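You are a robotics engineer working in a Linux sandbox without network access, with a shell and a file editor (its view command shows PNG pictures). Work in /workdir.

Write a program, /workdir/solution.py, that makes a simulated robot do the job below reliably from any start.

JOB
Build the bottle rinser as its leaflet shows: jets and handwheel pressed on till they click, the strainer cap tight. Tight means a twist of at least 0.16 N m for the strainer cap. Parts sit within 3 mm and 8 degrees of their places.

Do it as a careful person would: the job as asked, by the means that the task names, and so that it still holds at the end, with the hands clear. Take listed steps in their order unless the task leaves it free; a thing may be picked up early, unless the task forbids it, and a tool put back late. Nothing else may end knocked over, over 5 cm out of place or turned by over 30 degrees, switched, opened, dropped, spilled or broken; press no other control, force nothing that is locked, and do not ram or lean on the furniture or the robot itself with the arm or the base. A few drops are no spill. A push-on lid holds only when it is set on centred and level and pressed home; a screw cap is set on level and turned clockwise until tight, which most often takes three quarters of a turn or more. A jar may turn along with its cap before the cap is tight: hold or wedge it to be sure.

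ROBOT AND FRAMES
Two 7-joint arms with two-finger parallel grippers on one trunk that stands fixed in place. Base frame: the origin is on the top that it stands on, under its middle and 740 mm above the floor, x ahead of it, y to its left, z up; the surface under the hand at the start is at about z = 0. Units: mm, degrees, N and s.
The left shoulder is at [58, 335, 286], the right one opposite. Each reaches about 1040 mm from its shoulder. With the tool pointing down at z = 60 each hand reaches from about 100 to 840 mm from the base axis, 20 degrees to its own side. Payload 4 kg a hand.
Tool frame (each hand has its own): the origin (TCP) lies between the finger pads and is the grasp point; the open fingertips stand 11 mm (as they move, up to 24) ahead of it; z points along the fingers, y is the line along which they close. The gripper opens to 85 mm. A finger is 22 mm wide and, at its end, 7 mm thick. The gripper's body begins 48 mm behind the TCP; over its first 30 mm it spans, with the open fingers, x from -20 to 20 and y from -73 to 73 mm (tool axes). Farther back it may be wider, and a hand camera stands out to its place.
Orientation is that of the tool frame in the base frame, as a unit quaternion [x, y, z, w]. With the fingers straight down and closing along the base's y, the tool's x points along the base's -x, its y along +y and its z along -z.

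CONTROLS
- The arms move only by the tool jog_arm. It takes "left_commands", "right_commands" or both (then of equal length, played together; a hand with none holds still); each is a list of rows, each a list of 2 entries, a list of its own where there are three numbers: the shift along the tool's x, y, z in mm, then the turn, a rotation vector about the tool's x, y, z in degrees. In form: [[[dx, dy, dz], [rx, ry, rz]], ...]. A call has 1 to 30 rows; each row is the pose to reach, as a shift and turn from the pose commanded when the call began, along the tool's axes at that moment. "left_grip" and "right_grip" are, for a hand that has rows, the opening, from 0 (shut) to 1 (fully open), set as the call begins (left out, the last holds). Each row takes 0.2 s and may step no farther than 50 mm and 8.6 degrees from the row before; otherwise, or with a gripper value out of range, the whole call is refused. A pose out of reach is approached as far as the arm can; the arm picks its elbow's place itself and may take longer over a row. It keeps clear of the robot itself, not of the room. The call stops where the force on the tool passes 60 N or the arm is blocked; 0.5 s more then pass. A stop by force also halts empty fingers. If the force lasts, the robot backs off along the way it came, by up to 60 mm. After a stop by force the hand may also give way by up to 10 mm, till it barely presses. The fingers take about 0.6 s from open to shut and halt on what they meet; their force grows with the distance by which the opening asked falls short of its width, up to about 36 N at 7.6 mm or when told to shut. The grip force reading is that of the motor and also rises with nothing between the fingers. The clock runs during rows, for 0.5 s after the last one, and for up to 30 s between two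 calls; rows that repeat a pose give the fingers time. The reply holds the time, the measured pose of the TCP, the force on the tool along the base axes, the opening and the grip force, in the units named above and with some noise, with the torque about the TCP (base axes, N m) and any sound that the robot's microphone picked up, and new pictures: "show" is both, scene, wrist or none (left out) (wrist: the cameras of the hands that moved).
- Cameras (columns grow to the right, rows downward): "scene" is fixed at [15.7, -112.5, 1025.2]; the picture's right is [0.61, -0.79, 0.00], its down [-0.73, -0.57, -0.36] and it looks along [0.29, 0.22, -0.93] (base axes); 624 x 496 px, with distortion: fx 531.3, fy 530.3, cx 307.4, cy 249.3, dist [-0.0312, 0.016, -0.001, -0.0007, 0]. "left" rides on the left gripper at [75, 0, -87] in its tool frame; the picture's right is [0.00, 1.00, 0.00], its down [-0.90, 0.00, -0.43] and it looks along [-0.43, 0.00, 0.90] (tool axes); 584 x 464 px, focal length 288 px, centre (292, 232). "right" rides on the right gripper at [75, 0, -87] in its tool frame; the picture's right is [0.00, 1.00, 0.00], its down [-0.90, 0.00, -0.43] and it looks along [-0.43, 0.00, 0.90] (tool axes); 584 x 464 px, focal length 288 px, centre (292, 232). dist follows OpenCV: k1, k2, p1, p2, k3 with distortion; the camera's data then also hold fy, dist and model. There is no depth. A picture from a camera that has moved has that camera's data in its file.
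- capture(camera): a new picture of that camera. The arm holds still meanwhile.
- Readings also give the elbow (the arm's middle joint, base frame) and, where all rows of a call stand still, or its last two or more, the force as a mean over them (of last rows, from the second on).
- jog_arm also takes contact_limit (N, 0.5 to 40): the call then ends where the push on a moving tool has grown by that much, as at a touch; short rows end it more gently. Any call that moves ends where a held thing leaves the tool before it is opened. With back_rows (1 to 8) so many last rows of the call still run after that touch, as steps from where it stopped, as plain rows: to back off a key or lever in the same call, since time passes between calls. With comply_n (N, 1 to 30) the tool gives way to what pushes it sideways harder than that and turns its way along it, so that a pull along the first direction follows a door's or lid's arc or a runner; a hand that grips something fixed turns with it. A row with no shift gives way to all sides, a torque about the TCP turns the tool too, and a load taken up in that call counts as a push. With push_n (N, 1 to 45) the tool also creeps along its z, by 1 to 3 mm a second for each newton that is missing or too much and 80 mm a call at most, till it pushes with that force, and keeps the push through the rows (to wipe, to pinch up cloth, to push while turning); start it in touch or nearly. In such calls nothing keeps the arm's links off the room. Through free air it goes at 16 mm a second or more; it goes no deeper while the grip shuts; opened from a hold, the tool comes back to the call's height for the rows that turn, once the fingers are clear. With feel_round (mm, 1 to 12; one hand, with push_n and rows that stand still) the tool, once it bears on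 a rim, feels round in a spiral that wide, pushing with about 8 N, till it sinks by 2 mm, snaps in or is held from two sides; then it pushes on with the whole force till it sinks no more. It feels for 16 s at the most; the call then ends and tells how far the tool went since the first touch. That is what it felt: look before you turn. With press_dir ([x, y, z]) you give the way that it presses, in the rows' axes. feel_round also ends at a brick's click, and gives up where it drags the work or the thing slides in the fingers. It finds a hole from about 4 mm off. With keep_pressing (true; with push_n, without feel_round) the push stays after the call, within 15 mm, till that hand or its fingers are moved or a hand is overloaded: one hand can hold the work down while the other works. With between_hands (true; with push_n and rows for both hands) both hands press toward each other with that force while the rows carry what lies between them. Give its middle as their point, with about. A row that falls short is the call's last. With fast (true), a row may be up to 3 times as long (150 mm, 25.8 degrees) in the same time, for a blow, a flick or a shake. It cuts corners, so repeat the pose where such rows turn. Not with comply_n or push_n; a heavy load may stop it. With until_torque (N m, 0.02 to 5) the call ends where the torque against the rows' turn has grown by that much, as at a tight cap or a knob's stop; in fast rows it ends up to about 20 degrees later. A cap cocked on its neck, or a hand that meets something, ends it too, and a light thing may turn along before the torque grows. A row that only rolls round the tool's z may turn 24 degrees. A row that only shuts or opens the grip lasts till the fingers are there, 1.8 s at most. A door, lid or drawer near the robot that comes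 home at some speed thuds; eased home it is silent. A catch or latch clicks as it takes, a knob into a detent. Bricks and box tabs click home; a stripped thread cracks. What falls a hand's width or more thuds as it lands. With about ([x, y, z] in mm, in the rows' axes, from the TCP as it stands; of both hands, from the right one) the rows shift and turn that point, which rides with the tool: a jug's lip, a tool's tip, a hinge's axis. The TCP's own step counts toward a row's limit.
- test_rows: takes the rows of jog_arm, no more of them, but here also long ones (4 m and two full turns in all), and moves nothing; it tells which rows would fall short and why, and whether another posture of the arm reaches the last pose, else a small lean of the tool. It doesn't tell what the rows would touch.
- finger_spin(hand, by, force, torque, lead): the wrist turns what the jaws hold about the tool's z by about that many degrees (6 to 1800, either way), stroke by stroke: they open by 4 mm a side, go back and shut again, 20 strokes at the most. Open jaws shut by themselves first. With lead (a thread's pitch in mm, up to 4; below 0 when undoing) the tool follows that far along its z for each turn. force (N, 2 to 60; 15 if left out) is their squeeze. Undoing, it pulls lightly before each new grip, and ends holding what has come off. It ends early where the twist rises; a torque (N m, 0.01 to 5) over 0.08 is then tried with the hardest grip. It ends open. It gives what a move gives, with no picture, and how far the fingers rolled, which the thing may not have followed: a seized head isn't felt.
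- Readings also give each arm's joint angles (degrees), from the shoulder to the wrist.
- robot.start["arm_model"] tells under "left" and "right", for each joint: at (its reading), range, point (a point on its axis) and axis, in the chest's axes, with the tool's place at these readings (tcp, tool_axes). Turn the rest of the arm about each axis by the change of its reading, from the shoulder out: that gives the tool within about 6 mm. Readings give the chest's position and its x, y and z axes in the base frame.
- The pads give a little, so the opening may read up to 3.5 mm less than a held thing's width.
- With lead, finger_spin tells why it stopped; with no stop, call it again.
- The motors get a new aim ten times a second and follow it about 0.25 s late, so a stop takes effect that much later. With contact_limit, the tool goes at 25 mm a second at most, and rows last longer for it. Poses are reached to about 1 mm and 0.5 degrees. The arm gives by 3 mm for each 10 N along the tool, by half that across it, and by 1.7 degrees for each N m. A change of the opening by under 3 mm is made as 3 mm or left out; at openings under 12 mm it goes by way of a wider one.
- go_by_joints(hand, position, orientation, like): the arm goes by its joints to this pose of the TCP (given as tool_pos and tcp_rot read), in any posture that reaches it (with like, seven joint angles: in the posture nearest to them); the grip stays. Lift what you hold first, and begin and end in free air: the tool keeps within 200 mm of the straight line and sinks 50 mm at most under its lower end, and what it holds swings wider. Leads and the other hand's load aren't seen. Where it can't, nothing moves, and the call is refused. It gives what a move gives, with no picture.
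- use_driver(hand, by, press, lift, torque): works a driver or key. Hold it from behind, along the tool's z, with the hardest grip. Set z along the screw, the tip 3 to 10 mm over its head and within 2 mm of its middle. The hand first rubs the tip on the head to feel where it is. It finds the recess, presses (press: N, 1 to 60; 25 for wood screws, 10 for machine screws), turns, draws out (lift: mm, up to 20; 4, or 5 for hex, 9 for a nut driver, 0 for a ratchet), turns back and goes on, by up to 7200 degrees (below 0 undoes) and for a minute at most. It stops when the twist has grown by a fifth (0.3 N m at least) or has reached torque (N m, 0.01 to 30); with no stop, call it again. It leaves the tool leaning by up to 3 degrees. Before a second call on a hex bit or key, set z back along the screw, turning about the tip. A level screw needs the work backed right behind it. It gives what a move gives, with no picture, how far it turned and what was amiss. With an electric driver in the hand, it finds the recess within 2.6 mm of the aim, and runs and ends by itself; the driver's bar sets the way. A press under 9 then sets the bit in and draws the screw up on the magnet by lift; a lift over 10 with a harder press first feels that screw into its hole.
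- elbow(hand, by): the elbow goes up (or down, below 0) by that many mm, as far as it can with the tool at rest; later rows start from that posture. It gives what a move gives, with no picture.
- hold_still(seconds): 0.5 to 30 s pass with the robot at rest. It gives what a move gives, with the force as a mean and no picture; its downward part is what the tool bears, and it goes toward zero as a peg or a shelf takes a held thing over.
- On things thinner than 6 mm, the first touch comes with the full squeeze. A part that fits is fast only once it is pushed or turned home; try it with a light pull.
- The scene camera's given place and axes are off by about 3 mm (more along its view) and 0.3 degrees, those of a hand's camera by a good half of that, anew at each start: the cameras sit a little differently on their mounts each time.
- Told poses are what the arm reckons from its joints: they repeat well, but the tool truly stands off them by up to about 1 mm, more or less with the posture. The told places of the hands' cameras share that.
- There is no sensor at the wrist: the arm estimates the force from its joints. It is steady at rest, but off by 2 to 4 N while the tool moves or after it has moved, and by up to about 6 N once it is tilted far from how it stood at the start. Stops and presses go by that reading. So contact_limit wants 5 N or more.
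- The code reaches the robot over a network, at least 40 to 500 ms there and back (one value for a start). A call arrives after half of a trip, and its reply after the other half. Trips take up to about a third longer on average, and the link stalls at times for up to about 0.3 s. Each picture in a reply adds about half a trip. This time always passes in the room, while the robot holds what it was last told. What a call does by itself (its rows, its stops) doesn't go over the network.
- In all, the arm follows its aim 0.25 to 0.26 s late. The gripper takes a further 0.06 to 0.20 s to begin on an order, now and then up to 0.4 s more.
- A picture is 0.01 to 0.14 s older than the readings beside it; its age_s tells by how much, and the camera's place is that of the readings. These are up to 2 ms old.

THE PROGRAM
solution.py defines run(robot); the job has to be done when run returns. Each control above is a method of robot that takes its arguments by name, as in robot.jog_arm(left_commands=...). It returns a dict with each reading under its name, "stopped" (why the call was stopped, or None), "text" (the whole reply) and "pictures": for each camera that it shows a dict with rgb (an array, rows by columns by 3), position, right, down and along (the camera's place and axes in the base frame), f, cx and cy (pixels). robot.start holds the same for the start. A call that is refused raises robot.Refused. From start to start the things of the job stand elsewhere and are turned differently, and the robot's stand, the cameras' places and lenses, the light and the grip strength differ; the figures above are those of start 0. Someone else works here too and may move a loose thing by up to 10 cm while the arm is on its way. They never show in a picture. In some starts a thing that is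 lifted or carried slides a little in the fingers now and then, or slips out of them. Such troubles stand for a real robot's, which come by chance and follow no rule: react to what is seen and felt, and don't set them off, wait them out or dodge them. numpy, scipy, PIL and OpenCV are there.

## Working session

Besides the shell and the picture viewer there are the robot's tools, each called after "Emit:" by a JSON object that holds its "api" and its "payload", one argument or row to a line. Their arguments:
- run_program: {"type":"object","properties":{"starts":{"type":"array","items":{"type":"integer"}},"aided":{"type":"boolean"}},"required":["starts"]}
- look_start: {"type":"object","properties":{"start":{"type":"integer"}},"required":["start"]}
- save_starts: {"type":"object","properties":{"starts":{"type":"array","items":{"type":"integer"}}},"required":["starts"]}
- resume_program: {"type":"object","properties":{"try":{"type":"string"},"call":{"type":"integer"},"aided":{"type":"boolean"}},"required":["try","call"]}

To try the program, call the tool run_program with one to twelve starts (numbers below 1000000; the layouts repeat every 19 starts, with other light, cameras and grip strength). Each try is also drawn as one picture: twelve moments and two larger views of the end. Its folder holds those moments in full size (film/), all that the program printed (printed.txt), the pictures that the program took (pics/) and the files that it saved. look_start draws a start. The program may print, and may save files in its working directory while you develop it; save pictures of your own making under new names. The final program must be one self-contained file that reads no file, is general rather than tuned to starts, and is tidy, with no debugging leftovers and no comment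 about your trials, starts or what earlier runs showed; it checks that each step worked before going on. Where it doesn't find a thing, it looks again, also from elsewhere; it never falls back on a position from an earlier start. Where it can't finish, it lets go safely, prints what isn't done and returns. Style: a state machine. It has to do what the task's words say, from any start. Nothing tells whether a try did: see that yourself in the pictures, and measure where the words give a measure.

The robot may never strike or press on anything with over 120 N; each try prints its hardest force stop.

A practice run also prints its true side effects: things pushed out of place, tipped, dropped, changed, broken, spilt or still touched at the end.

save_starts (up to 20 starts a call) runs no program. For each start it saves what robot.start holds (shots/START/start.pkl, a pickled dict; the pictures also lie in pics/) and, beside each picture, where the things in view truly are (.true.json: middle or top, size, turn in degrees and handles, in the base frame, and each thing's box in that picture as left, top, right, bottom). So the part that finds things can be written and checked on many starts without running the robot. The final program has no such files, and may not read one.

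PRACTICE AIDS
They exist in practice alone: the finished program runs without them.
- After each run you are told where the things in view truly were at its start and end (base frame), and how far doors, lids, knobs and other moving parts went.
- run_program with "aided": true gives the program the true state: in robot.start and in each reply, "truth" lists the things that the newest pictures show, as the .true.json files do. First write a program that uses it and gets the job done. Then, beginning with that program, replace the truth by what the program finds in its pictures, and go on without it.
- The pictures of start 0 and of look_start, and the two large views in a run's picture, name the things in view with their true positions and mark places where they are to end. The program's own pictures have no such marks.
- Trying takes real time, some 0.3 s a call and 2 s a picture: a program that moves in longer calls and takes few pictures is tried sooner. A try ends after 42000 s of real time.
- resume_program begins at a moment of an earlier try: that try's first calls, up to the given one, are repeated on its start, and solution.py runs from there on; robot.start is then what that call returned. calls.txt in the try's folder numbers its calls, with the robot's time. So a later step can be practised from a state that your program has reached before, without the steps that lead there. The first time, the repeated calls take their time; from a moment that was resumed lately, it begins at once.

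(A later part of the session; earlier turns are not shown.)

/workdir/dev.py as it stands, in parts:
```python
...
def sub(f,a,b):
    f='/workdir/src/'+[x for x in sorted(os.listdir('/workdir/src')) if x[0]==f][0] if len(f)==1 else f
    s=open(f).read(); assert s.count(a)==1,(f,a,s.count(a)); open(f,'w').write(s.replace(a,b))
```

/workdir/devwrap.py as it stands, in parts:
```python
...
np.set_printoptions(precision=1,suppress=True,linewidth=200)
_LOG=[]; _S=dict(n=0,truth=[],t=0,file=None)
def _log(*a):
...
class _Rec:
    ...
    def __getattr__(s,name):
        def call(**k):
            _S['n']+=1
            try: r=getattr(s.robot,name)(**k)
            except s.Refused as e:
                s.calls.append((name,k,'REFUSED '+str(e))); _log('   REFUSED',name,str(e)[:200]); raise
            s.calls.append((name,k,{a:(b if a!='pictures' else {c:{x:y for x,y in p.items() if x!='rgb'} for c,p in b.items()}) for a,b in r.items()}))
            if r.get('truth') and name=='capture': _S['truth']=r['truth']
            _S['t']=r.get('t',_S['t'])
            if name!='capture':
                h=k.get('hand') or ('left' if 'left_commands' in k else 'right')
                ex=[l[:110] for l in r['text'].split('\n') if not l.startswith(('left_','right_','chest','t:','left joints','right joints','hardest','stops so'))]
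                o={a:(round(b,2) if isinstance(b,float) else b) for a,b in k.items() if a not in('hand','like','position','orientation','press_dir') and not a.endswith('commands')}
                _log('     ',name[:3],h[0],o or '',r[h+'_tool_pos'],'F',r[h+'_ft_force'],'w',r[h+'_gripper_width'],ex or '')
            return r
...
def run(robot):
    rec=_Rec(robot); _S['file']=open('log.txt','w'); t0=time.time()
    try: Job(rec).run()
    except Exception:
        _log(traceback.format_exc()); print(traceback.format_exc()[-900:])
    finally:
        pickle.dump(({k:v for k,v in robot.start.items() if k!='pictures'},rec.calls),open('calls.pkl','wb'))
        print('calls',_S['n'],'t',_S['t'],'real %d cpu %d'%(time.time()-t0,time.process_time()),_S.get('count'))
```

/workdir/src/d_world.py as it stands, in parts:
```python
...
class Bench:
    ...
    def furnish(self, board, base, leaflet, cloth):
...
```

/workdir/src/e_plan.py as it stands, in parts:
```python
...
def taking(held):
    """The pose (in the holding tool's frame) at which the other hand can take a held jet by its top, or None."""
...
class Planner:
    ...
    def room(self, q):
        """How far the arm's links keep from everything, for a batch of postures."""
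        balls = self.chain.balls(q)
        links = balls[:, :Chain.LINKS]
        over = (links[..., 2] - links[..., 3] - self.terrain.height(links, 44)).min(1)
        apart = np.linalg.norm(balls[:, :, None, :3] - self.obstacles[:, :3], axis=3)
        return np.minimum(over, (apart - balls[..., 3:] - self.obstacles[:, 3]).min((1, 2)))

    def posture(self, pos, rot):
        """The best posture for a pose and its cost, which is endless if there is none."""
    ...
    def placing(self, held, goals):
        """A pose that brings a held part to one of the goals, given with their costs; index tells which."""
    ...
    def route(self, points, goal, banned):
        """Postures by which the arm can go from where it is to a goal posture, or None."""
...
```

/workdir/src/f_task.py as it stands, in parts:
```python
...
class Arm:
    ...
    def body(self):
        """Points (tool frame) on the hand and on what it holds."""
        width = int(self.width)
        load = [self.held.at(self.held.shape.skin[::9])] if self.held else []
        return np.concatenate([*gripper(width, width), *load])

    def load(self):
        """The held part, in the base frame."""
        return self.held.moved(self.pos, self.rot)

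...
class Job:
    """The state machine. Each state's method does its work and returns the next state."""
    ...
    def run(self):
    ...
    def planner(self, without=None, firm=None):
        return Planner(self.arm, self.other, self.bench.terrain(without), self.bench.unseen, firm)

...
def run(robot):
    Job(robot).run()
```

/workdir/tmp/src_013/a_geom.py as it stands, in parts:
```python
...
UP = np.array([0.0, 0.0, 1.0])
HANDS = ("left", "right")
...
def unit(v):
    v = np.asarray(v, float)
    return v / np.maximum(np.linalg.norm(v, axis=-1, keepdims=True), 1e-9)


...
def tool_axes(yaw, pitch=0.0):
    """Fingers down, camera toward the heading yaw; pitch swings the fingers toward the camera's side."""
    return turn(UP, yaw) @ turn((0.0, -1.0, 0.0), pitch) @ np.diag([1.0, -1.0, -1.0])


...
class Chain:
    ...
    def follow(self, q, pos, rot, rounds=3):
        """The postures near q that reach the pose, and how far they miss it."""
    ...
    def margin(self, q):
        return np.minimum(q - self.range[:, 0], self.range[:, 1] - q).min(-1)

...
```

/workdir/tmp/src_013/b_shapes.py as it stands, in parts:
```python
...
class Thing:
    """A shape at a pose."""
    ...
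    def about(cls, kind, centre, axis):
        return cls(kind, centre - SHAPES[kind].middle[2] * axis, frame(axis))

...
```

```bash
        ends = [part, part.flipped()] if part.kind in REVERSIBLE and part.axis[2] < 0.7 else [part]

        def best(*plans):
            grasps = [planner.grasp(end, *plan, lambda: random.uniform(0, min(part.setbacks, 3)))
                      for end in ends for plan in plans]
            return min(filter(None, grasps), key=lambda grasp: grasp.cost, default=None)

        seat = [(step.seat(self.base, step.spec.entered), 0.0)]
        wanted = part.kind == step.kind and not self.wedged(part)
        direct = wanted and best((for_seating, lambda held: planner.placing(held, seat)), (for_passing, taking))
        if direct and (direct.cost < 9 or part.setbacks):
            return direct
        spots = self.restaging(part.kind)
        restaged = best((for_moving, lambda held: planner.placing(held, spots)))
        return restaged if not direct or restaged and restaged.cost + 4 < direct.cost else direct

    # ------------------------------------------------------------ states

    def survey(self):
        """Looks over the whole bench with both hands' cameras."""
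        if self.surveys == 6:
            return State.FINISH
        shift = min(self.surveys, 1) * 55.0 * heading(137.5 * self.surveys)
        self.surveys += 1
        views = []
        for name in HANDS:
            self.use(name)
            side = self.arm.side
            self.arm.grip(85.0)
            views += self.glances([((x, side * y, 0.0) + shift, 0.0) for x, y in STATIONS], 215.0, tool_axes(90.0 * side))
        furniture = find_furniture(views, self.assembly())
        if not furniture:
            return State.SURVEY
        self.bench.furnish(*furniture)
        self.base = self.bench.base
        for name in reversed(HANDS):
            if not self.arms[name].calibrated:
                self.use(name)
                views += self.calibrate()
        for view in views:
            view.refresh()
        self.bench.furnish(furniture[0], self.base, *furniture[2:])
        self.bench.fitted = {step: step.seat(self.base, step.spec.home) for step in self.bench.fitted}
        self.bench.update(views)
        self.lost, self.outdated = None, False
        return State.CHOOSE

    def choose(self):
        """Picks the next step of the leaflet, a part and the arm to move it. Strays on the base are moved first."""
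        bench, waiting = self.bench, self.waiting()
        if not waiting or waiting[0].tries >= 20:
            return State.FINISH
        if self.outdated:
            return State.SURVEY
        if self.lost is not None:
            return State.SEARCH
        kind = waiting[0].kind
        waiting = [step for step in waiting if step.kind == kind]
        for step in waiting:
            for part in list(bench.loose):
                if step not in bench.fitted and step.presses < PRESSES and step.bears(self.base, part):
                    bench.loose.remove(part)
                    bench.fitted[step] = part
            if step in bench.fitted:
                self.step = step
                return State.EXAMINE
        strays = [part for part in bench.loose if bench.on_base(part)]
        parts = [part for part in strays if part.setbacks < 7] or [part for part in bench.loose if part.kind == kind]
        if not parts:
            return State.SURVEY
        waiting[0].tries += 1
        self.part = min(parts, key=lambda part: (part.setbacks, part.score < SURE[part.kind], -part.centre[2]))
        swap = self.part.setbacks % 3 == 2 and abs(self.part.centre[1]) < 260
        self.use("left" if (self.part.centre[1] > 0) != swap else "right")

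        def merit(step):
            free = all(step.miss(self.base, part)[0] > 30 for part in strays if part is not self.part)
            return free, np.linalg.norm(step.seat(self.base, 0).pos - self.arm.chain.shoulder)

        self.step = max(waiting, key=merit)
        return State.INSPECT

    def search(self):
        """Looks round the place where a part went missing."""
        point, self.lost = self.lost * (1, 1, 0), None
        self.bench.update(self.glances([(point + 70.0 * way, 0.0) for way in heading(np.arange(45.0, 360.0, 90.0))], 190.0))
        return State.CHOOSE

    def inspect(self):
        """Measures the chosen part and its neighbours from near."""
        part = self.part
        part.setbacks += 1
        views = self.close_look(part.centre)
        self.bench.refit_edges(views)
        self.bench.update(views, part.centre)
        part.setbacks -= 1
        if part in self.bench.loose:
            return State.PICK
        if self.bench.lacking(part.kind):
            self.lost = part.centre
        return State.CHOOSE

    def pick(self):
        arm, part, spec = self.arm, self.part, SPECS[self.part.kind]
        grasp = self.plan_grasp()
        part.setbacks += 1
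        if not grasp:
            raise Trouble(f"no grasp for the {part.kind}")
        arm.grip(grasp.opening)
        self.hover(grasp.pos, grasp.rot, grasp.q, 30.0, way_in(grasp.rot))
        view, others = self.look(), neighbours(part, self.bench.parts(part))
        again = fit(part, [view], (2, 2, 0.2, 1, 1, 1), others=others)
        score, share = agreement(again, view, others, hues=HUES)
        shift = again.centre - part.centre
        if share > 0.3 and (score < 0.8 * FOUND[part.kind] or np.linalg.norm(shift) > 3.5):
            raise Trouble(f"the {part.kind} isn't where it was")
        goal = grasp.pos + 0.7 * shift * (share > 0.3)
        if not arm.glide(goal + 8.0 * way_in(grasp.rot), grasp.rot, stride=5.0, contact_limit=10):
            raise Trouble("the fingers met something")
        if not arm.glide(goal, grasp.rot, stride=2.0, contact_limit=8) and np.linalg.norm(arm.pos - goal) > 2.5:
            raise Trouble("the fingers met something")
        arm.grip(spec.shut - 5.0 * self.wedged(part))
        arm.hold(grasp.part.shifted(goal - grasp.pos))
        if not (arm.gripping() or part.kind == "seal") or arm.width > spec.width + 3.5:
            arm.release()
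            raise Trouble(f"the fingers didn't close on the {part.kind} alone")
        if not arm.tug(12.0 * (part.axis if part.axis[2] > 0.97 else UP), 9 if self.bench.on_base(part) else 20):
            arm.release()
            for step in self.waiting():
                step.presses = 0
            raise Trouble(f"the {part.kind} didn't come along")
        self.bench.loose.remove(part)
        self.snags = 0
        self.rise()
        self.check_hold()
        return State.SET_DOWN if grasp.purpose is for_moving else State.CARRY

    def carry(self):
        """Takes the held part over its seat."""
        step, held = self.step, self.arm.held
        if held.kind == "jet" and angle(held.axis, -UP) > 45:
            return State.OFFER
        place = self.planner().placing(held, [(step.seat(self.base, step.spec.entered), 0.0)])
        if not place:
            return State.SET_DOWN
        self.hover(place.pos, place.rot, place.q, step.spec.mouth - step.spec.entered + 36.0)
        return State.INSERT

    def offer(self):
        """Holds a jet out to the other hand, tip first, beside the base."""
        arm, middle = self.arm, self.base.pos * (1, 1, 0) + (0.0, 210.0 - 40.0 * self.snags, 0.0) * np.array(self.arm.side)
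        goals = [(Thing.about("jet", middle + height * UP, unit((0.0, -arm.side, 1.0))), height / 50) for height in (125, 175)]
        place = taking(arm.held) and self.planner().placing(arm.held, goals)
        if not place:
            return State.SET_DOWN
        self.travel(place.pos, place.rot, place.q)
        self.check_hold()
        return State.TAKE

    def take(self):
        """Takes the offered jet by its top with the other hand."""
        giver, taker, jet, hold = self.arm, self.other, self.arm.load(), taking(self.arm.held)
        if not hold:
            return State.SET_DOWN
        pos, rot = giver.pos + giver.rot @ hold.pos, giver.rot @ hold.rot
        self.arm, away = taker, pos + 150.0 * jet.axis
        taker.grip(HANDOVER)
        self.travel(away, rot, self.planner().posture(away, rot)[0])
        taker.glide(pos + 55.0 * jet.axis, rot)
        view = self.look()
        seen = judge(fit(jet, [view], (3, 3, 3, 2, 2, 2), (6, 5, 4, 3, 2, 1.5)), [view], (), 1, HUES)
        if seen.score > 0.25:
            pos, jet = pos + seen.centre - jet.centre, seen
        taker.glide(pos, rot, stride=4.0, contact_limit=9)
        if np.linalg.norm(taker.pos - pos) > 6:
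            raise Trouble("the hands didn't get together")
        taker.grip(0.0)
        if not taker.gripping() or taker.width > SPECS["jet"].width + 3.5:
            raise Trouble("the fingers didn't close on the jet alone")
        taker.hold(jet)
        giver.held = None
        self.part_hands()
        self.check_hold()
        return State.CARRY

    def insert(self):
        """Lines the held part up with its seat and lowers it."""
        arm, step, spec = self.arm, self.step, self.step.spec
        view = self.check_hold()
        self.snags += 1
        if not self.locate_base([view], [arm.load()]) or self.snags > 4 or self.waiting()[0].kind != step.kind:
            return State.SET_DOWN
        pos, rot = arm.carrying(step.seat(self.base, spec.entered))
        crowded = self.planner().crowding(gripper(spec.width, spec.width), pos[None] + 2.0 * UP, rot[None])[0] == np.inf
        if crowded or angle(arm.load().axis, UP) > 10:
            return State.CARRY
        clear = 35.0 if step.kind == "cap" else spec.mouth
        self.lower(clear + 12.0, stride=5.0, contact_limit=10)
        self.check_hold()
        self.lower(clear + 4.0, stride=3.0, contact_limit=10)
        arm.clicked = False
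        ring = step.kind in ("seal", "cone")
        self.lower(spec.entered - 1.0, stride=1.6, contact_limit=10 if ring else 7)
        return State.LEAVE if ring else State.ENGAGE

    def engage(self):
        """Feels for the seat if the part has met its rim, and presses in a part that clicks."""
        arm, kind = self.arm, self.step.kind
        pos, rot, entered = arm.pos, arm.rot, self.entered()
        if not entered:
            arm.push(15 if kind in CLICKING else 9, feel_round=4)
            entered = self.entered() or pos[2] - arm.pos[2] > 4
            if entered and kind in CLICKING and not arm.clicked:
                arm.glide(np.append(pos[:2], arm.pos[2]), rot, stride=2.0, contact_limit=7)
        if entered and kind in CLICKING:
            arm.press(FINISHES[kind].forces, SLIDE, arm.load().pos)
        return State.LEAVE if entered or arm.clicked or not arm.tug(30.0 * UP, 8) else State.INSERT

    def leave(self):
        """Lets go of the part on its seat."""
        step = self.step
        step.fastened, step.presses = self.arm.clicked and step.kind in CLICKING, 0
        self.bench.fitted[step] = step.seat(self.base, max(step.miss(self.base, self.arm.release())[1], step.spec.home))
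        self.rise()
        return State.EXAMINE

    def set_down(self):
        """Puts the held part on a free spot, to be taken anew."""
        arm = self.arm
        goals = self.restaging(arm.held.kind) + self.resting_places(arm.held.kind, [(arm.load().axis, 14.0)])
        place = self.planner().placing(arm.held, goals)
        if not place:
            raise Trouble("no place to put the part down")
        self.hover(place.pos, place.rot, place.q, 20.0)
        self.check_hold()
        arm.glide(place.pos + 8.0 * UP, stride=5.0, contact_limit=8)
        arm.glide(place.pos - 4.0 * UP, stride=2.0, contact_limit=6)
        self.put_back(arm.release())
        self.rise()
        return State.CHOOSE

    def examine(self):
        """Sees how the part sits on its seat."""
        step, spec, bench = self.step, self.step.spec, self.bench
        left = bench.fitted[step]
        views = self.close_look(left.centre)
        if not self.locate_base(views, [left]):
            return State.SURVEY
        del bench.fitted[step]
        part = seated_pose(step.seat(self.base, spec.home), spec.mouth - spec.home, views, [bench.terrain()])
        if part.score < SEATED[step.kind]:
            self.lost = left.centre
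            step.presses += 1
            return State.CHOOSE
        offset, level = step.miss(self.base, part)
        fast = step.fastened or step.kind not in (*CLICKING, "cap") or step.presses >= 2
        home = offset < 4 and level < spec.home + (2.6 if step.presses else 1.8)
        spent = step.presses >= (PRESSES if level < spec.mouth - 3 else 2)
        if not (home or step.fastened) and (spent or not step.bears(self.base, part)):
            self.put_back(part)
            step.presses = PRESSES
            return State.CHOOSE
        bench.fitted[step] = part if step.kind == "jet" and not home else step.seat(self.base, max(level, spec.home))
        if not (home and fast) and step.presses < PRESSES:
            return State.SECURE
        step.done, self.arm.shunned = True, []
        return State.CHOOSE

    def secure(self):
        """Screws the cap tight, or presses another part home."""
        arm, step, finish = self.arm, self.step, FINISHES[self.step.kind]
        part = self.bench.fitted[step]
        level = step.miss(self.base, part)[1]
        grasping = finish.opened > finish.width
        step.presses += 1
        tips = step.seat(self.base, level if grasping else step.spec.home).at((0, 0, finish.height))
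        pose = self.planner(part).upright(tips, finish.width, finish.opened, part.axis)
        if not pose:
            raise Trouble(f"no way to get at the {step.kind}")
        arm.grip(finish.opened)
        self.hover(pose.pos, pose.rot, pose.q, 36.0)
        if not self.locate_base([self.look()], [part]):
            return State.SURVEY
        foot = step.seat(self.base, level).pos
        goal = np.append(foot[:2], pose.pos[2])
        arm.glide(goal + (level - step.spec.home + 6.0) * UP, pose.rot, stride=5.0, contact_limit=10)
        arm.glide(goal, pose.rot, stride=2.0, contact_limit=7)
        if grasping and arm.pos[2] > goal[2] + 3:
            raise Trouble("the fingers met something")
        arm.clicked = False
        if step.kind == "cap":
            step.fastened = any(arm.screw() for _ in range(3))
        elif step.kind in CLICKING:
            arm.grip(0.0)
            arm.press(finish.forces, SLIDE, foot)
            step.fastened |= arm.clicked
            arm.grip(grasping * (finish.width + RELEASE))
        else:
            arm.press(finish.forces[min(step.presses, len(finish.forces)) - 1:], arm.pos[2] - goal[2] - 3.0)
        self.rise()
        return State.EXAMINE

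    def recover(self):
        """Gets the hand clear after a trouble, and takes stock of what it holds."""
        self.part_hands()
        arm = self.arm
        if arm.held and not arm.tug(15.0 * UP, 10):
            if self.step.bears(self.base, arm.load()):
                return State.LEAVE
            self.put_back(arm.release())
        if not arm.held and arm.gripping():
            arm.grip(arm.width + RELEASE)
        self.rise(5.0 if arm.held else 20.0)
        if not arm.held:
            return State.CHOOSE
        self.check_hold()
        self.snags += 1
        onward = self.snags < 3 and arm.held.kind == self.step.kind and not self.outdated
        return State.CARRY if onward else State.SET_DOWN

    def finish(self):
        """Lets go of whatever is held, and takes both arms out of the way."""
        self.part_hands()
        arm = self.arm
        if arm.held:
            arm.glide(arm.pos * (1, 1, 0), stride=4.0, contact_limit=6)
            arm.release()
            self.rise()
        self.park()
        self.use(arm.name)
        return State.DONE


def run(robot):
    Job(robot).run()
E
python3 - <<'E'
from dev import *
sub('/workdir/devwrap.py',"g.direct,","g.purpose.__name__[4:8],")
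for pitch in (-100,-90,-80,-70,-60,60,70,80,90,100):
    rot=tool_axes(0.0,pitch).T
    out=[]
    for h in (30,36):
        for depth in (3.5,8):
            held=Thing('jet',np.array([0,0,24.5-depth])-h*rot[:,2],rot)
            t0=time.time(); c=taking(held); out.append(None if not c else round(48+c.cost/0.2))
    print(pitch,out,round(time.time()-t0,3))
E
./mk
```

```text
-100 [50, 50, 56, 56] 0.007
-90 [48, 48, 54, 54] 0.006
-80 [50, 50, 56, 56] 0.007
-70 [54, 54, 60, 60] 0.01
-60 [56, 62, 62, None] 0.011
60 [None, None, None, None] 0.011
70 [54, 54, 60, 60] 0.01
80 [50, 50, 56, 56] 0.007
90 [48, 48, 54, 54] 0.006
100 [50, 50, 56, 56] 0.007
2171 solution.py
```

```bash
cd /workdir && python3 - <<'E'
from dev import sub
sub('/workdir/devwrap.py',"    try: Job(rec).run()\n","    try:\n        job=Job(rec)\n        if ONLY: job.steps=[x for x in job.steps if x.kind in ONLY]\n        job.run()\n")
sub('/workdir/devwrap.py',"_LOG=[];","ONLY=('jet',)\n_LOG=[];")
sub('/workdir/devwrap.py',"not in('hand','like','position','orientation','press_dir')","not in('hand','like','position','orientation','press_dir','about')")
sub('f','''        arm, middle = self.arm, self.base.pos * (1, 1, 0) + (0.0, 210.0 - 40.0 * self.snags, 0.0) * np.array(self.arm.side)
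''','''        arm = self.arm
        middle = self.base.pos * (1, 1, 0) + (0.0, arm.side * (210.0 - 40.0 * self.snags), 0.0)
''')
E
./mk; cat > tmp/t1.py <<'E'
from dev import *
import pickle
# offline: feasibility of the meeting for both arms
class Rb:
    Refused=Exception
    def __init__(s,st): s.start=st
for n in (3,7):
    st=pickle.load(open(f'shots/{n}/start.pkl','rb')); J=Job(Rb(st)); S=pickle.load(open(f'tmp/state_{n}.pkl','rb'))
    mk=lambda t:Thing(t[0],t[1],t[2])
    J.bench.furnish(mk(S['board']),mk(S['base']),mk(S['leaflet']),S['cloth']); J.base=J.bench.base; J.bench.unseen=42.
    for h in HANDS:
      for pitch in (-90,-70,80,100):
        for a in J.arms.values():
            a.pos,a.rot=a.rest,tool_axes(90*a.side); J.arm=a; a.q=J.planner().posture(a.pos,a.rot)[0]; a.held=None
        J.arm=arm=J.arms[h]; rot=tool_axes(0.0,pitch).T
        arm.held=Thing('jet',np.array([0,0,24.5-7])-30*rot[:,2],rot); arm.width=13.6
        middle=J.base.pos*(1,1,0)+(0,arm.side*210,0)
        goals=[(Thing.about("jet", middle + height * UP, unit((0.0, -arm.side, 1.0))), height / 50) for height in (125, 175)]
        p=J.planner().placing(arm.held,goals); r0=J.planner().route(arm.body(),p.q,[])
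        arm.pos,arm.rot,arm.q=p.pos,p.rot,p.q
        hold=taking(arm.held); jet=arm.load(); pos,rot=arm.pos+arm.rot@hold.pos,arm.rot@hold.rot
        J.arm=t=J.other; t.width=42; pl=J.planner(); q,c=pl.posture(pos+150*jet.axis,rot); r=pl.route(t.body(),q,[])
        qq,miss=t.chain.follow(q,pos,rot,8)
        back,mb=arm.chain.follow(arm.q,arm.pos-150*arm.rot[:,2],arm.rot,8)
        t.pos,t.rot,t.q=pos,rot,qq[0]; arm.q=back[0]; arm.pos=arm.pos-150*arm.rot[:,2]; arm.held=None; J.arm=arm
        pl=J.planner(); r2=pl.route(arm.body(),pl.posture(arm.rest,tool_axes(90*arm.side))[0],[])
        print(n,h,pitch,'give %.1f'%p.cost,p.index,p.q.round(),len(r0),'take %.1f'%c,q.round(),r and len(r),'margin',t.chain.margin(qq).round(),arm.chain.margin(back).round(),'park',r2 and len(r2),pl.room(back).round())
E
python3 - < tmp/t1.py
```

```text
2176 solution.py
3 left -90 give 3.2 0 [-23.  31.   0. 131. -50.  55. -23.] 2 take 0.3 [ 10.  18. -32. 119. -60.  29. -82.] 2 margin [32.] [31.] park 2 [74.]
3 left -70 give 3.1 0 [-30.  19. -30. 134. -30.  33. -63.] 2 take 0.3 [  8.  17. -33. 119. -59.  30. -79.] 2 margin [32.] [27.] park 2 [38.]
3 left 80 give 3.5 0 [-13.  27.   0. 127. -39.  54. 139.] 2 take 0.3 [  9.  17. -32. 119. -60.  29. -89.] 2 margin [32.] [35.] park 2 [57.]
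3 left 100 give 3.7 0 [-52.  43. -30. 132. -42.  45. 155.] 2 take 0.3 [  9.  17. -32. 119. -60.  29. -79.] 2 margin [32.] [29.] park 2 [92.]
3 right -90 give 3.2 0 [-21.  32.   0. 129. -47.  57. -26.] 2 take 0.3 [ 10.  17. -32. 119. -60.  29. -84.] 2 margin [32.] [33.] park 2 [74.]
3 right -70 give 3.1 0 [-30.  19. -30. 134. -30.  33. -63.] 2 take 0.3 [  8.  17. -33. 119. -59.  30. -79.] 2 margin [31.] [27.] park 2 [38.]
3 right 80 give 3.5 0 [-12.  27.   0. 127. -39.  54. 139.] 2 take 0.3 [  9.  17. -32. 119. -60.  29. -88.] 2 margin [32.] [35.] park 2 [56.]
3 right 100 give 3.8 0 [-52.  43. -30. 132. -43.  44. 155.] 2 take 0.3 [  9.  17. -32. 119. -60.  29. -78.] 2 margin [32.] [29.] park 2 [92.]
7 left -90 give 3.5 0 [-50.  31. -19. 135. -34.  50. -28.] 2 take 0.3 [   6.   23.  -54.  120.  -41.   12. -107.] 2 margin [33.] [30.] park 2 [74.]
7 left -70 give 3.3 0 [-37.  20. -28. 133. -18.  45. -60.] 2 take 0.3 [   4.   22.  -55.  120.  -40.   13. -115.] 2 margin [33.] [33.] park 2 [38.]
7 left 80 give 3.6 0 [-41.  26. -22. 132. -25.  49. 135.] 2 take 0.3 [   6.   22.  -54.  120.  -41.   13. -114.] 2 margin [33.] [34.] park 2 [56.]
7 left 100 give 3.9 0 [-48.  41. -15. 127. -31.  60. 153.] 2 take 0.3 [   6.   22.  -54.  120.  -41.   13. -114.] 2 margin [33.] [28.] park 2 [92.]
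7 right -90 give 3.6 0 [-11.  32.   0. 131. -46.  58. -32.] 2 take 0.3 [-13.  12. -53. 130. -64.  28. -89.] 2 margin [20.] [32.] park 2 [88.]
7 right -70 give 3.4 0 [-18.  20. -29. 134. -28.  37. -71.] 2 take 0.3 [-18.  12. -57. 130. -61.  29. -85.] 2 margin [19.] [29.] park 2 [38.]
7 right 80 give 3.9 0 [ -2.  28.   0. 128. -39.  56. 133.] 2 take 0.3 [-15.  12. -54. 130. -63.  28. -93.] 2 margin [19.] [33.] park 2 [57.]
7 right 100 give 4.3 0 [-16.  42.   0. 127. -46.  65. 154.] 2 take 0.3 [-15.  12. -54. 130. -63.  28. -93.] 2 margin [19.] [28.] park 2 [92.]
```

Emit:
{"api": "run_program", "payload": {
  "starts": [3,4],
  "aided": true
}}

```text
start 3: the program ran to its end; ended at 657 s after 254 calls; force stops 0; side effects: none; picture: runs/014_start3/film.png
truly, at the start (base frame, mm): cup seal middle [372.0, 355.0, 14.0], turned 80.0 degrees; neck cone middle [201.0, 313.0, 20.0], turned -98.0 degrees; cup seal middle [211.0, 227.0, 13.0], turned 18.0 degrees; neck cone middle [345.0, 173.0, 26.0], turned -90.0 degrees; cup seal middle [298.0, 287.0, 17.0], turned 165.0 degrees; neck cone middle [489.0, 266.0, 21.0], turned -35.0 degrees; cup seal middle [390.0, -183.0, 17.0], turned 79.0 degrees; neck cone middle [430.0, 173.0, 26.0], turned -90.0 degrees; mesh strainer middle [174.0, 113.0, 17.0], turned -77.0 degrees; spray jet middle [484.0, -86.0, 17.0], turned 148.0 degrees; spray jet middle [445.0, -182.0, 57.0], turned -90.0 degrees; spray jet middle [323.0, -291.0, 22.0], turned 175.0 degrees; spray jet middle [380.0, -391.0, 10.0], turned -110.0 degrees; strainer cap middle [382.0, -282.0, 26.0], turned 26.0 degrees; valve handwheel middle [315.0, -345.0, 23.0], turned 140.0 degrees; rinser leaflet middle [622.0, -2.0, 133.0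], turned -90.0 degrees
truly, at the end (base frame, mm): cup seal middle [372.0, 355.0, 14.0], turned 80.0 degrees; neck cone middle [200.0, 313.0, 20.0], turned -98.0 degrees; cup seal middle [211.0, 228.0, 13.0], turned 18.0 degrees; neck cone middle [345.0, 173.0, 26.0], turned -90.0 degrees; cup seal middle [298.0, 287.0, 17.0], turned 165.0 degrees; neck cone middle [489.0, 267.0, 21.0], turned -34.0 degrees; cup seal middle [390.0, -183.0, 17.0], turned 79.0 degrees; neck cone middle [430.0, 173.0, 26.0], turned -90.0 degrees; mesh strainer middle [174.0, 113.0, 17.0], turned -77.0 degrees; spray jet middle [370.0, -16.0, 81.0], turned -48.0 degrees; spray jet middle [370.0, 70.0, 81.0], turned 10.0 degrees; spray jet middle [284.0, 70.0, 81.0], turned 139.0 degrees; spray jet middle [284.0, -15.0, 81.0], turned -65.0 degrees; strainer cap middle [382.0, -282.0, 26.0], turned 26.0 degrees; valve handwheel middle [315.0, -345.0, 23.0], turned 140.0 degrees; blue work t-shirt middle [355.0, 568.0, 44.0], its own corners (two of the hem, then the upper outer ends) [[449.0, 577.0, 5.0], [344.0, 548.0, 2.0], [435.0, 697.0, 12.0], [424.0, 508.0, 1.0]], the middle of its top edge [244.0, 600.0, 5.0], 12% lying open
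the rinser is built
calls 254 t 656.7 real 894 cpu 57 {'survey': 1, 'choose': 5, 'inspect': 4, 'pick': 4, 'carry': 7, 'insert': 4, 'engage': 4, 'leave': 4, 'examine': 5, 'offer': 3, 'take': 3, 'secure': 1, 'finish': 1}

start 4: the program ran to its end; ended at 642 s after 264 calls; force stops 0; side effects: none; picture: runs/014_start4/film.png
truly, at the start (base frame, mm): cup seal middle [212.0, 293.0, 14.0], turned -103.0 degrees; neck cone middle [321.0, 254.0, 26.0], turned 167.0 degrees; cup seal middle [272.0, 339.0, 17.0], turned 131.0 degrees; neck cone middle [345.0, 173.0, 26.0], turned -90.0 degrees; cup seal middle [241.0, 193.0, 17.0], turned 140.0 degrees; neck cone middle [459.0, 288.0, 26.0], turned -128.0 degrees; cup seal middle [357.0, -162.0, 17.0], turned -90.0 degrees; neck cone middle [453.0, 188.0, 26.0], turned -5.0 degrees; mesh strainer middle [245.0, -180.0, 29.0], turned -57.0 degrees; spray jet middle [487.0, 78.0, 17.0], turned 50.0 degrees; spray jet middle [403.0, -174.0, 22.0], turned -159.0 degrees; spray jet middle [372.0, -398.0, 10.0], turned 124.0 degrees; spray jet middle [430.0, -358.0, 16.0], turned -97.0 degrees; strainer cap middle [362.0, -248.0, 26.0], turned 16.0 degrees; valve handwheel middle [179.0, -125.0, 11.0], turned 68.0 degrees; rinser leaflet middle [633.0, -24.0, 133.0], turned -90.0 degrees
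truly, at the end (base frame, mm): cup seal middle [212.0, 293.0, 14.0], turned -102.0 degrees; neck cone middle [321.0, 254.0, 26.0], turned 167.0 degrees; cup seal middle [272.0, 339.0, 17.0], turned 131.0 degrees; neck cone middle [345.0, 173.0, 26.0], turned -90.0 degrees; cup seal middle [241.0, 193.0, 17.0], turned 140.0 degrees; neck cone middle [459.0, 288.0, 26.0], turned -128.0 degrees; cup seal middle [357.0, -162.0, 17.0], turned -90.0 degrees; neck cone middle [453.0, 188.0, 26.0], turned -5.0 degrees; mesh strainer middle [245.0, -180.0, 29.0], turned -57.0 degrees; spray jet middle [370.0, -16.0, 80.0], turned 168.0 degrees; spray jet middle [370.0, 70.0, 81.0], turned 160.0 degrees; spray jet middle [284.0, -16.0, 80.0], turned 78.0 degrees; spray jet middle [284.0, 70.0, 81.0], turned 165.0 degrees; strainer cap middle [362.0, -248.0, 26.0], turned 16.0 degrees; valve handwheel middle [179.0, -125.0, 11.0], turned 68.0 degrees; blue work t-shirt middle [355.0, 568.0, 44.0], its own corners (two of the hem, then the upper outer ends) [[449.0, 577.0, 5.0], [344.0, 548.0, 2.0], [435.0, 697.0, 12.0], [424.0, 508.0, 1.0]], the middle of its top edge [244.0, 600.0, 5.0], 12% lying open
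the rinser is built
calls 264 t 642.1 real 867 cpu 36 {'survey': 1, 'choose': 5, 'inspect': 4, 'pick': 4, 'carry': 8, 'offer': 4, 'take': 4, 'insert': 4, 'engage': 4, 'leave': 4, 'examine': 5, 'secure': 1, 'finish': 1}
```

```bash
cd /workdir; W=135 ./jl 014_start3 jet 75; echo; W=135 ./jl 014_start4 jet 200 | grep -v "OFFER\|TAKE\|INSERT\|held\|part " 
```

```text
56 part [ 444.7 -181.8 58.9] 0.85 err [-0.3 0.2 1.9] tilt 0/0 sb0 | grasp ('0.6', 'seat', 31.6, 'lean 0', '[ 0. 0. 78.5]')
66 held [-0.3 -0.1 78.8] p0.3 d [-0.4 -0.1 -0. ] 0.5 0.72 err [0. 0.1 1.5] tilt 0/0
67 INSERT right jet [43. 70.8]
68 held [ 0.3 0.1 78.8] p1.2 d [0.6 0.2 0. ] 1.0 0.77 err [ 0.7 -0.8 4.4] tilt 1/1
70 held [ 0.4 0.2 78.8] p1.1 d [0.2 0.1 0. ] 0.1 0.72 err [ 0.4 -1.1 4.2] tilt 0/1
72 jog r {cl7} [369.0, 71.1, 131.1] F [0.1, 2.1, -0.5] w 13.6 ['row 7: touch
73 jog r {p15f4} [370.2, 67.6, 126.3] F [5.1, 3.9, 7.5] w 13.6 ['went: [1.2, -3.9, -4.6]']
76 jog r {p30} [368.0, 69.4, 121.6] F [5.3, 1.9, 30.4] w 13.6 ['heard: snap']
84 seated [ 0.2 -0.3 -0. ] tilt 0.6 0.79 err [-0.8 -0.4 2.7] tilt 1/1
89 part [ 322.3 -291.4 23.1] 0.68 err [-0.7 -0.4 1.1] tilt 95/95 sb0 | grasp ('2.5', 'pass', 31.6, 'lean 11', '[29.5 -0. 14.3]')
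98 held [28.3 0.1 14.5] p-99.4 d [-0.9 0.1 0.2] 0.3 0.78 err [0.5 0.8 0.9] tilt 95/95
98 OFFER right jet [-43. 70.8]
101 held [28.5 0.3 14.1] p-99.3 d [ 0.2 0.2 -0.4] 0.3 0.69 err [ 0.3 -0.3 1.4] tilt 45/45
101 TAKE right jet [-43. 70.8]
112 held [ 2.5 -0.1 69.8] p1.6 d [ 1.4 -0.1 -3. ] 2.5 0.72 err [0.1 4.1 2. ] tilt 47/45
113 REFUSED go_by_joints it found no way there; nothing moved
114 REFUSED go_by_joints it found no way there; nothing moved
116 INSERT left jet [-43. 70.8]
117 held [ 2.6 -0.7 69.8] p1.5 d [ 0.1 -0.6 0. ] 0.4 0.79 err [1.7 1.7 3. ] tilt 0/2
119 held [ 2.8 -0.9 69.8] p1.3 d [ 0.2 -0.1 0. ] 0.2 0.70 err [1.4 1.5 3.7] tilt 0/1
121 jog l {cl7} [280.7, 71.8, 122.9] F [1.2, -0.5, 1.2] w 13.6 ['row 5: touch
122 jog l {p15f4} [280.4, 71.6, 117.5] F [3.6, 4.1, 8.0] w 13.2 ['went: [-0.5, 0.2, -5.4]']
125 jog l {p30} [280.1, 72.9, 112.8] F [3.0, 3.1, 31.8] w 13.2 ['heard: snap']
133 seated [ 0.1 0.5 -0.3] tilt 1.5 0.73 err [-0.1 1.9 0.3] tilt 1/2
138 part [484.6 -86.5 19. ] 0.59 err [-0.4 -0.5 2. ] tilt 79/80 sb0 | grasp ('3.0', 'pass', 31.6, 'lean 9', '[-29.5 0. 24.7]') 0
147 held [-29.5 0.1 24.7] p80.1 d [-0.2 0.1 0. ] 0.0 0.73 err [-0. -0.7 2. ] tilt 79/80
147 OFFER right jet [ 43. -15.2]
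148 REFUSED go_by_joints it found no way there; nothing moved
151 held [-29.5 -0. 24.8] p80.0 d [-0. -0.1 0. ] 0.1 0.80 err [ 0. -1.8 1.9] tilt 45/46
151 TAKE right jet [ 43. -15.2]
162 held [ 0.6 -0.5 73.9] p0.4 d [ 0.7 -0.5 -0.3] 0.7 0.73 err [ 0.5 -0.2 0.5] tilt 46/46
163 REFUSED go_by_joints it found no way there; nothing moved
164 REFUSED go_by_joints it found no way there; nothing moved
166 INSERT left jet [ 43. -15.2]
167 held [ 0.5 -0.7 73.9] p0.4 d [-0.1 -0.2 0. ] 0.1 0.76 err [-1. 2.2 -0.7] tilt 0/1
169 held [ 0.6 -0.7 73.9] p0.3 d [ 0.2 -0. -0. ] 0.1 0.69 err [-0.7 2.5 -0.4] tilt 0/0
171 jog l {cl7} [369.3, -15.0, 123.2] F [1.7, -0.4, 1.3] w 13.6 ['row 8: touch
172 jog l {p15f4} [366.7, -10.0, 116.9] F [1.1, -9.8, 5.7] w 13.6 ['went: [-2.7, 5.0, -6.5]']
175 jog l {p30} [367.0, -12.8, 112.6] F [-1.2, -1.0, 31.4] w 13.6 ['heard: snap']
183 seated [ 0. -0.8 0.9] tilt 1.1 0.76 err [-0.3 1.7 1.7] tilt 1/1
188 part [ 379.5 -390.8 11.6] 0.60 err [-0.5 0.2 1.6] tilt 95/95 sb0 | grasp ('1.8', 'pass', 31.6, 'lean 5', '[30. 0. 18.]') 0.3
198 held [29.8 -0. 18.7] p-89.0 d [-0.6 -0. 0.4] 0.7 0.63 err [ 0.4 -0.4 1.8] tilt 95/95
198 OFFER right jet [-43. -15.2]
201 held [29.6 -0.1 19.1] p-88.9 d [-0.2 -0. 0.4] 0.1 0.74 err [ 0.2 -0.3 1.6] tilt 45/45
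201 TAKE right jet [-43. -15.2]
212 held [ 1.3 -0.5 71.3] p0.7 d [ 1.4 -0.5 -1.7] 0.6 0.73 err [-0. 1.5 1.2] tilt 45/45
213 REFUSED go_by_joints it found no way there; nothing moved
214 REFUSED go_by_joints it found no way there; nothing moved
216 INSERT left jet [-43. -15.2]
217 held [ 1.2 -0.8 71.3] p0.6 d [-0.2 -0.3 -0. ] 0.1 0.78 err [-0.3 1.7 0.9] tilt 0/0
219 held [ 1.6 -0.9 71.3] p0.4 d [ 0.4 -0.1 0. ] 0.2 0.73 err [0.3 2.2 0.3] tilt 0/0
221 jog l {cl7} [282.1, -15.2, 122.5] F [1.1, 0.1, 1.6] w 13.2 ['row 6: touch
222 jog l {p15f4} [282.9, -10.2, 116.9] F [-4.5, -13.9, 7.3] w 13.2 ['went: [0.9, 5.1, -5.7]']
225 jog l {p30} [282.0, -13.0, 111.8] F [-2.0, -3.6, 30.7] w 13.2 ['heard: snap']
233 seated [-0.5 -0.7 2.8] tilt 0.9 0.73 err [0.1 1.6 2. ] tilt 1/0
233 SECURE left jet [-43. -15.2]
253 seated [-0.2 -0.5 1.2] tilt 1.8 0.71 err [-0.2 1.2 1.3] tilt 2/1
253 FINISH left jet [-43. -15.2]

81 REFUSED go_by_joints it found no way there; nothing moved
82 REFUSED go_by_joints it found no way there; nothing moved
89 jog l {cl7} [368.9, 70.3, 122.5] F [-1.2, -0.5, 1.7] w 13.6 ['row 7: touch
90 jog l {p15f4} [368.0, 72.2, 117.5] F [-0.3, -2.2, 8.8] w 13.2 ['went: [-1.1, 2.0, -5.1]']
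93 jog l {p30} [367.0, 72.2, 112.3] F [-0.9, -1.9, 31.2] w 13.2 ['heard: snap']
100 seated [ 0.1 -0.5 -0.2] tilt 1.2 0.82 err [0.6 0.3 1.4] tilt 1/1
130 REFUSED go_by_joints it found no way there; nothing moved
131 REFUSED go_by_joints it found no way there; nothing moved
138 jog r {cl7} [368.7, -14.9, 123.7] F [-0.3, 0.5, 0.6] w 13.2 ['row 8: touch
139 jog r {p15f4} [367.3, -9.9, 117.7] F [-4.0, -7.1, 7.7] w 13.6 ['went: [-1.7, 5.2, -5.9]']
142 jog r {p30} [367.4, -14.3, 113.2] F [-4.0, -1.1, 31.9] w 13.6 ['heard: snap']
150 seated [-0.1 -0.8 0.2] tilt 0.9 0.73 err [0. 0.6 2.1] tilt 1/0
183 jog l {cl7} [284.6, 68.7, 121.5] F [0.2, -0.7, 1.7] w 13.2 ['row 7: touch
184 jog l {p15f4} [283.6, 71.9, 115.9] F [-8.3, -4.6, 10.2] w 13.2 ['went: [-1.2, 3.3, -5.7]']
187 jog l {p30} [284.6, 69.8, 111.7] F [-5.1, -1.9, 32.8] w 13.2 ['heard: snap']
194 seated [0.1 0.5 0.1] tilt 2.0 0.77 err [0.1 0.4 0.2] tilt 2/2
223 REFUSED go_by_joints it found no way there; nothing moved
224 REFUSED go_by_joints it found no way there; nothing moved
231 jog l {cl7} [282.8, -14.8, 124.0] F [0.1, -1.7, 2.8] w 13.2 ['row 6: touch
232 jog l {p15f4} [284.5, -18.5, 118.5] F [2.4, 8.2, 9.6] w 13.6 ['went: [1.9, -3.6, -5.5]']
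235 jog l {p30} [282.6, -15.1, 113.5] F [4.3, 3.3, 32.3] w 13.6 ['heard: snap']
243 seated [-0.5 -0.1 1.8] tilt 0.6 0.80 err [0.6 0.8 2.2] tilt 1/0
243 SECURE left jet [-43. -15.2]
263 seated [-0.8 0.1 1.6] tilt 0.7 0.79 err [0.2 0.9 1.8] tilt 1/0
263 FINISH left jet [-43. -15.2]
```

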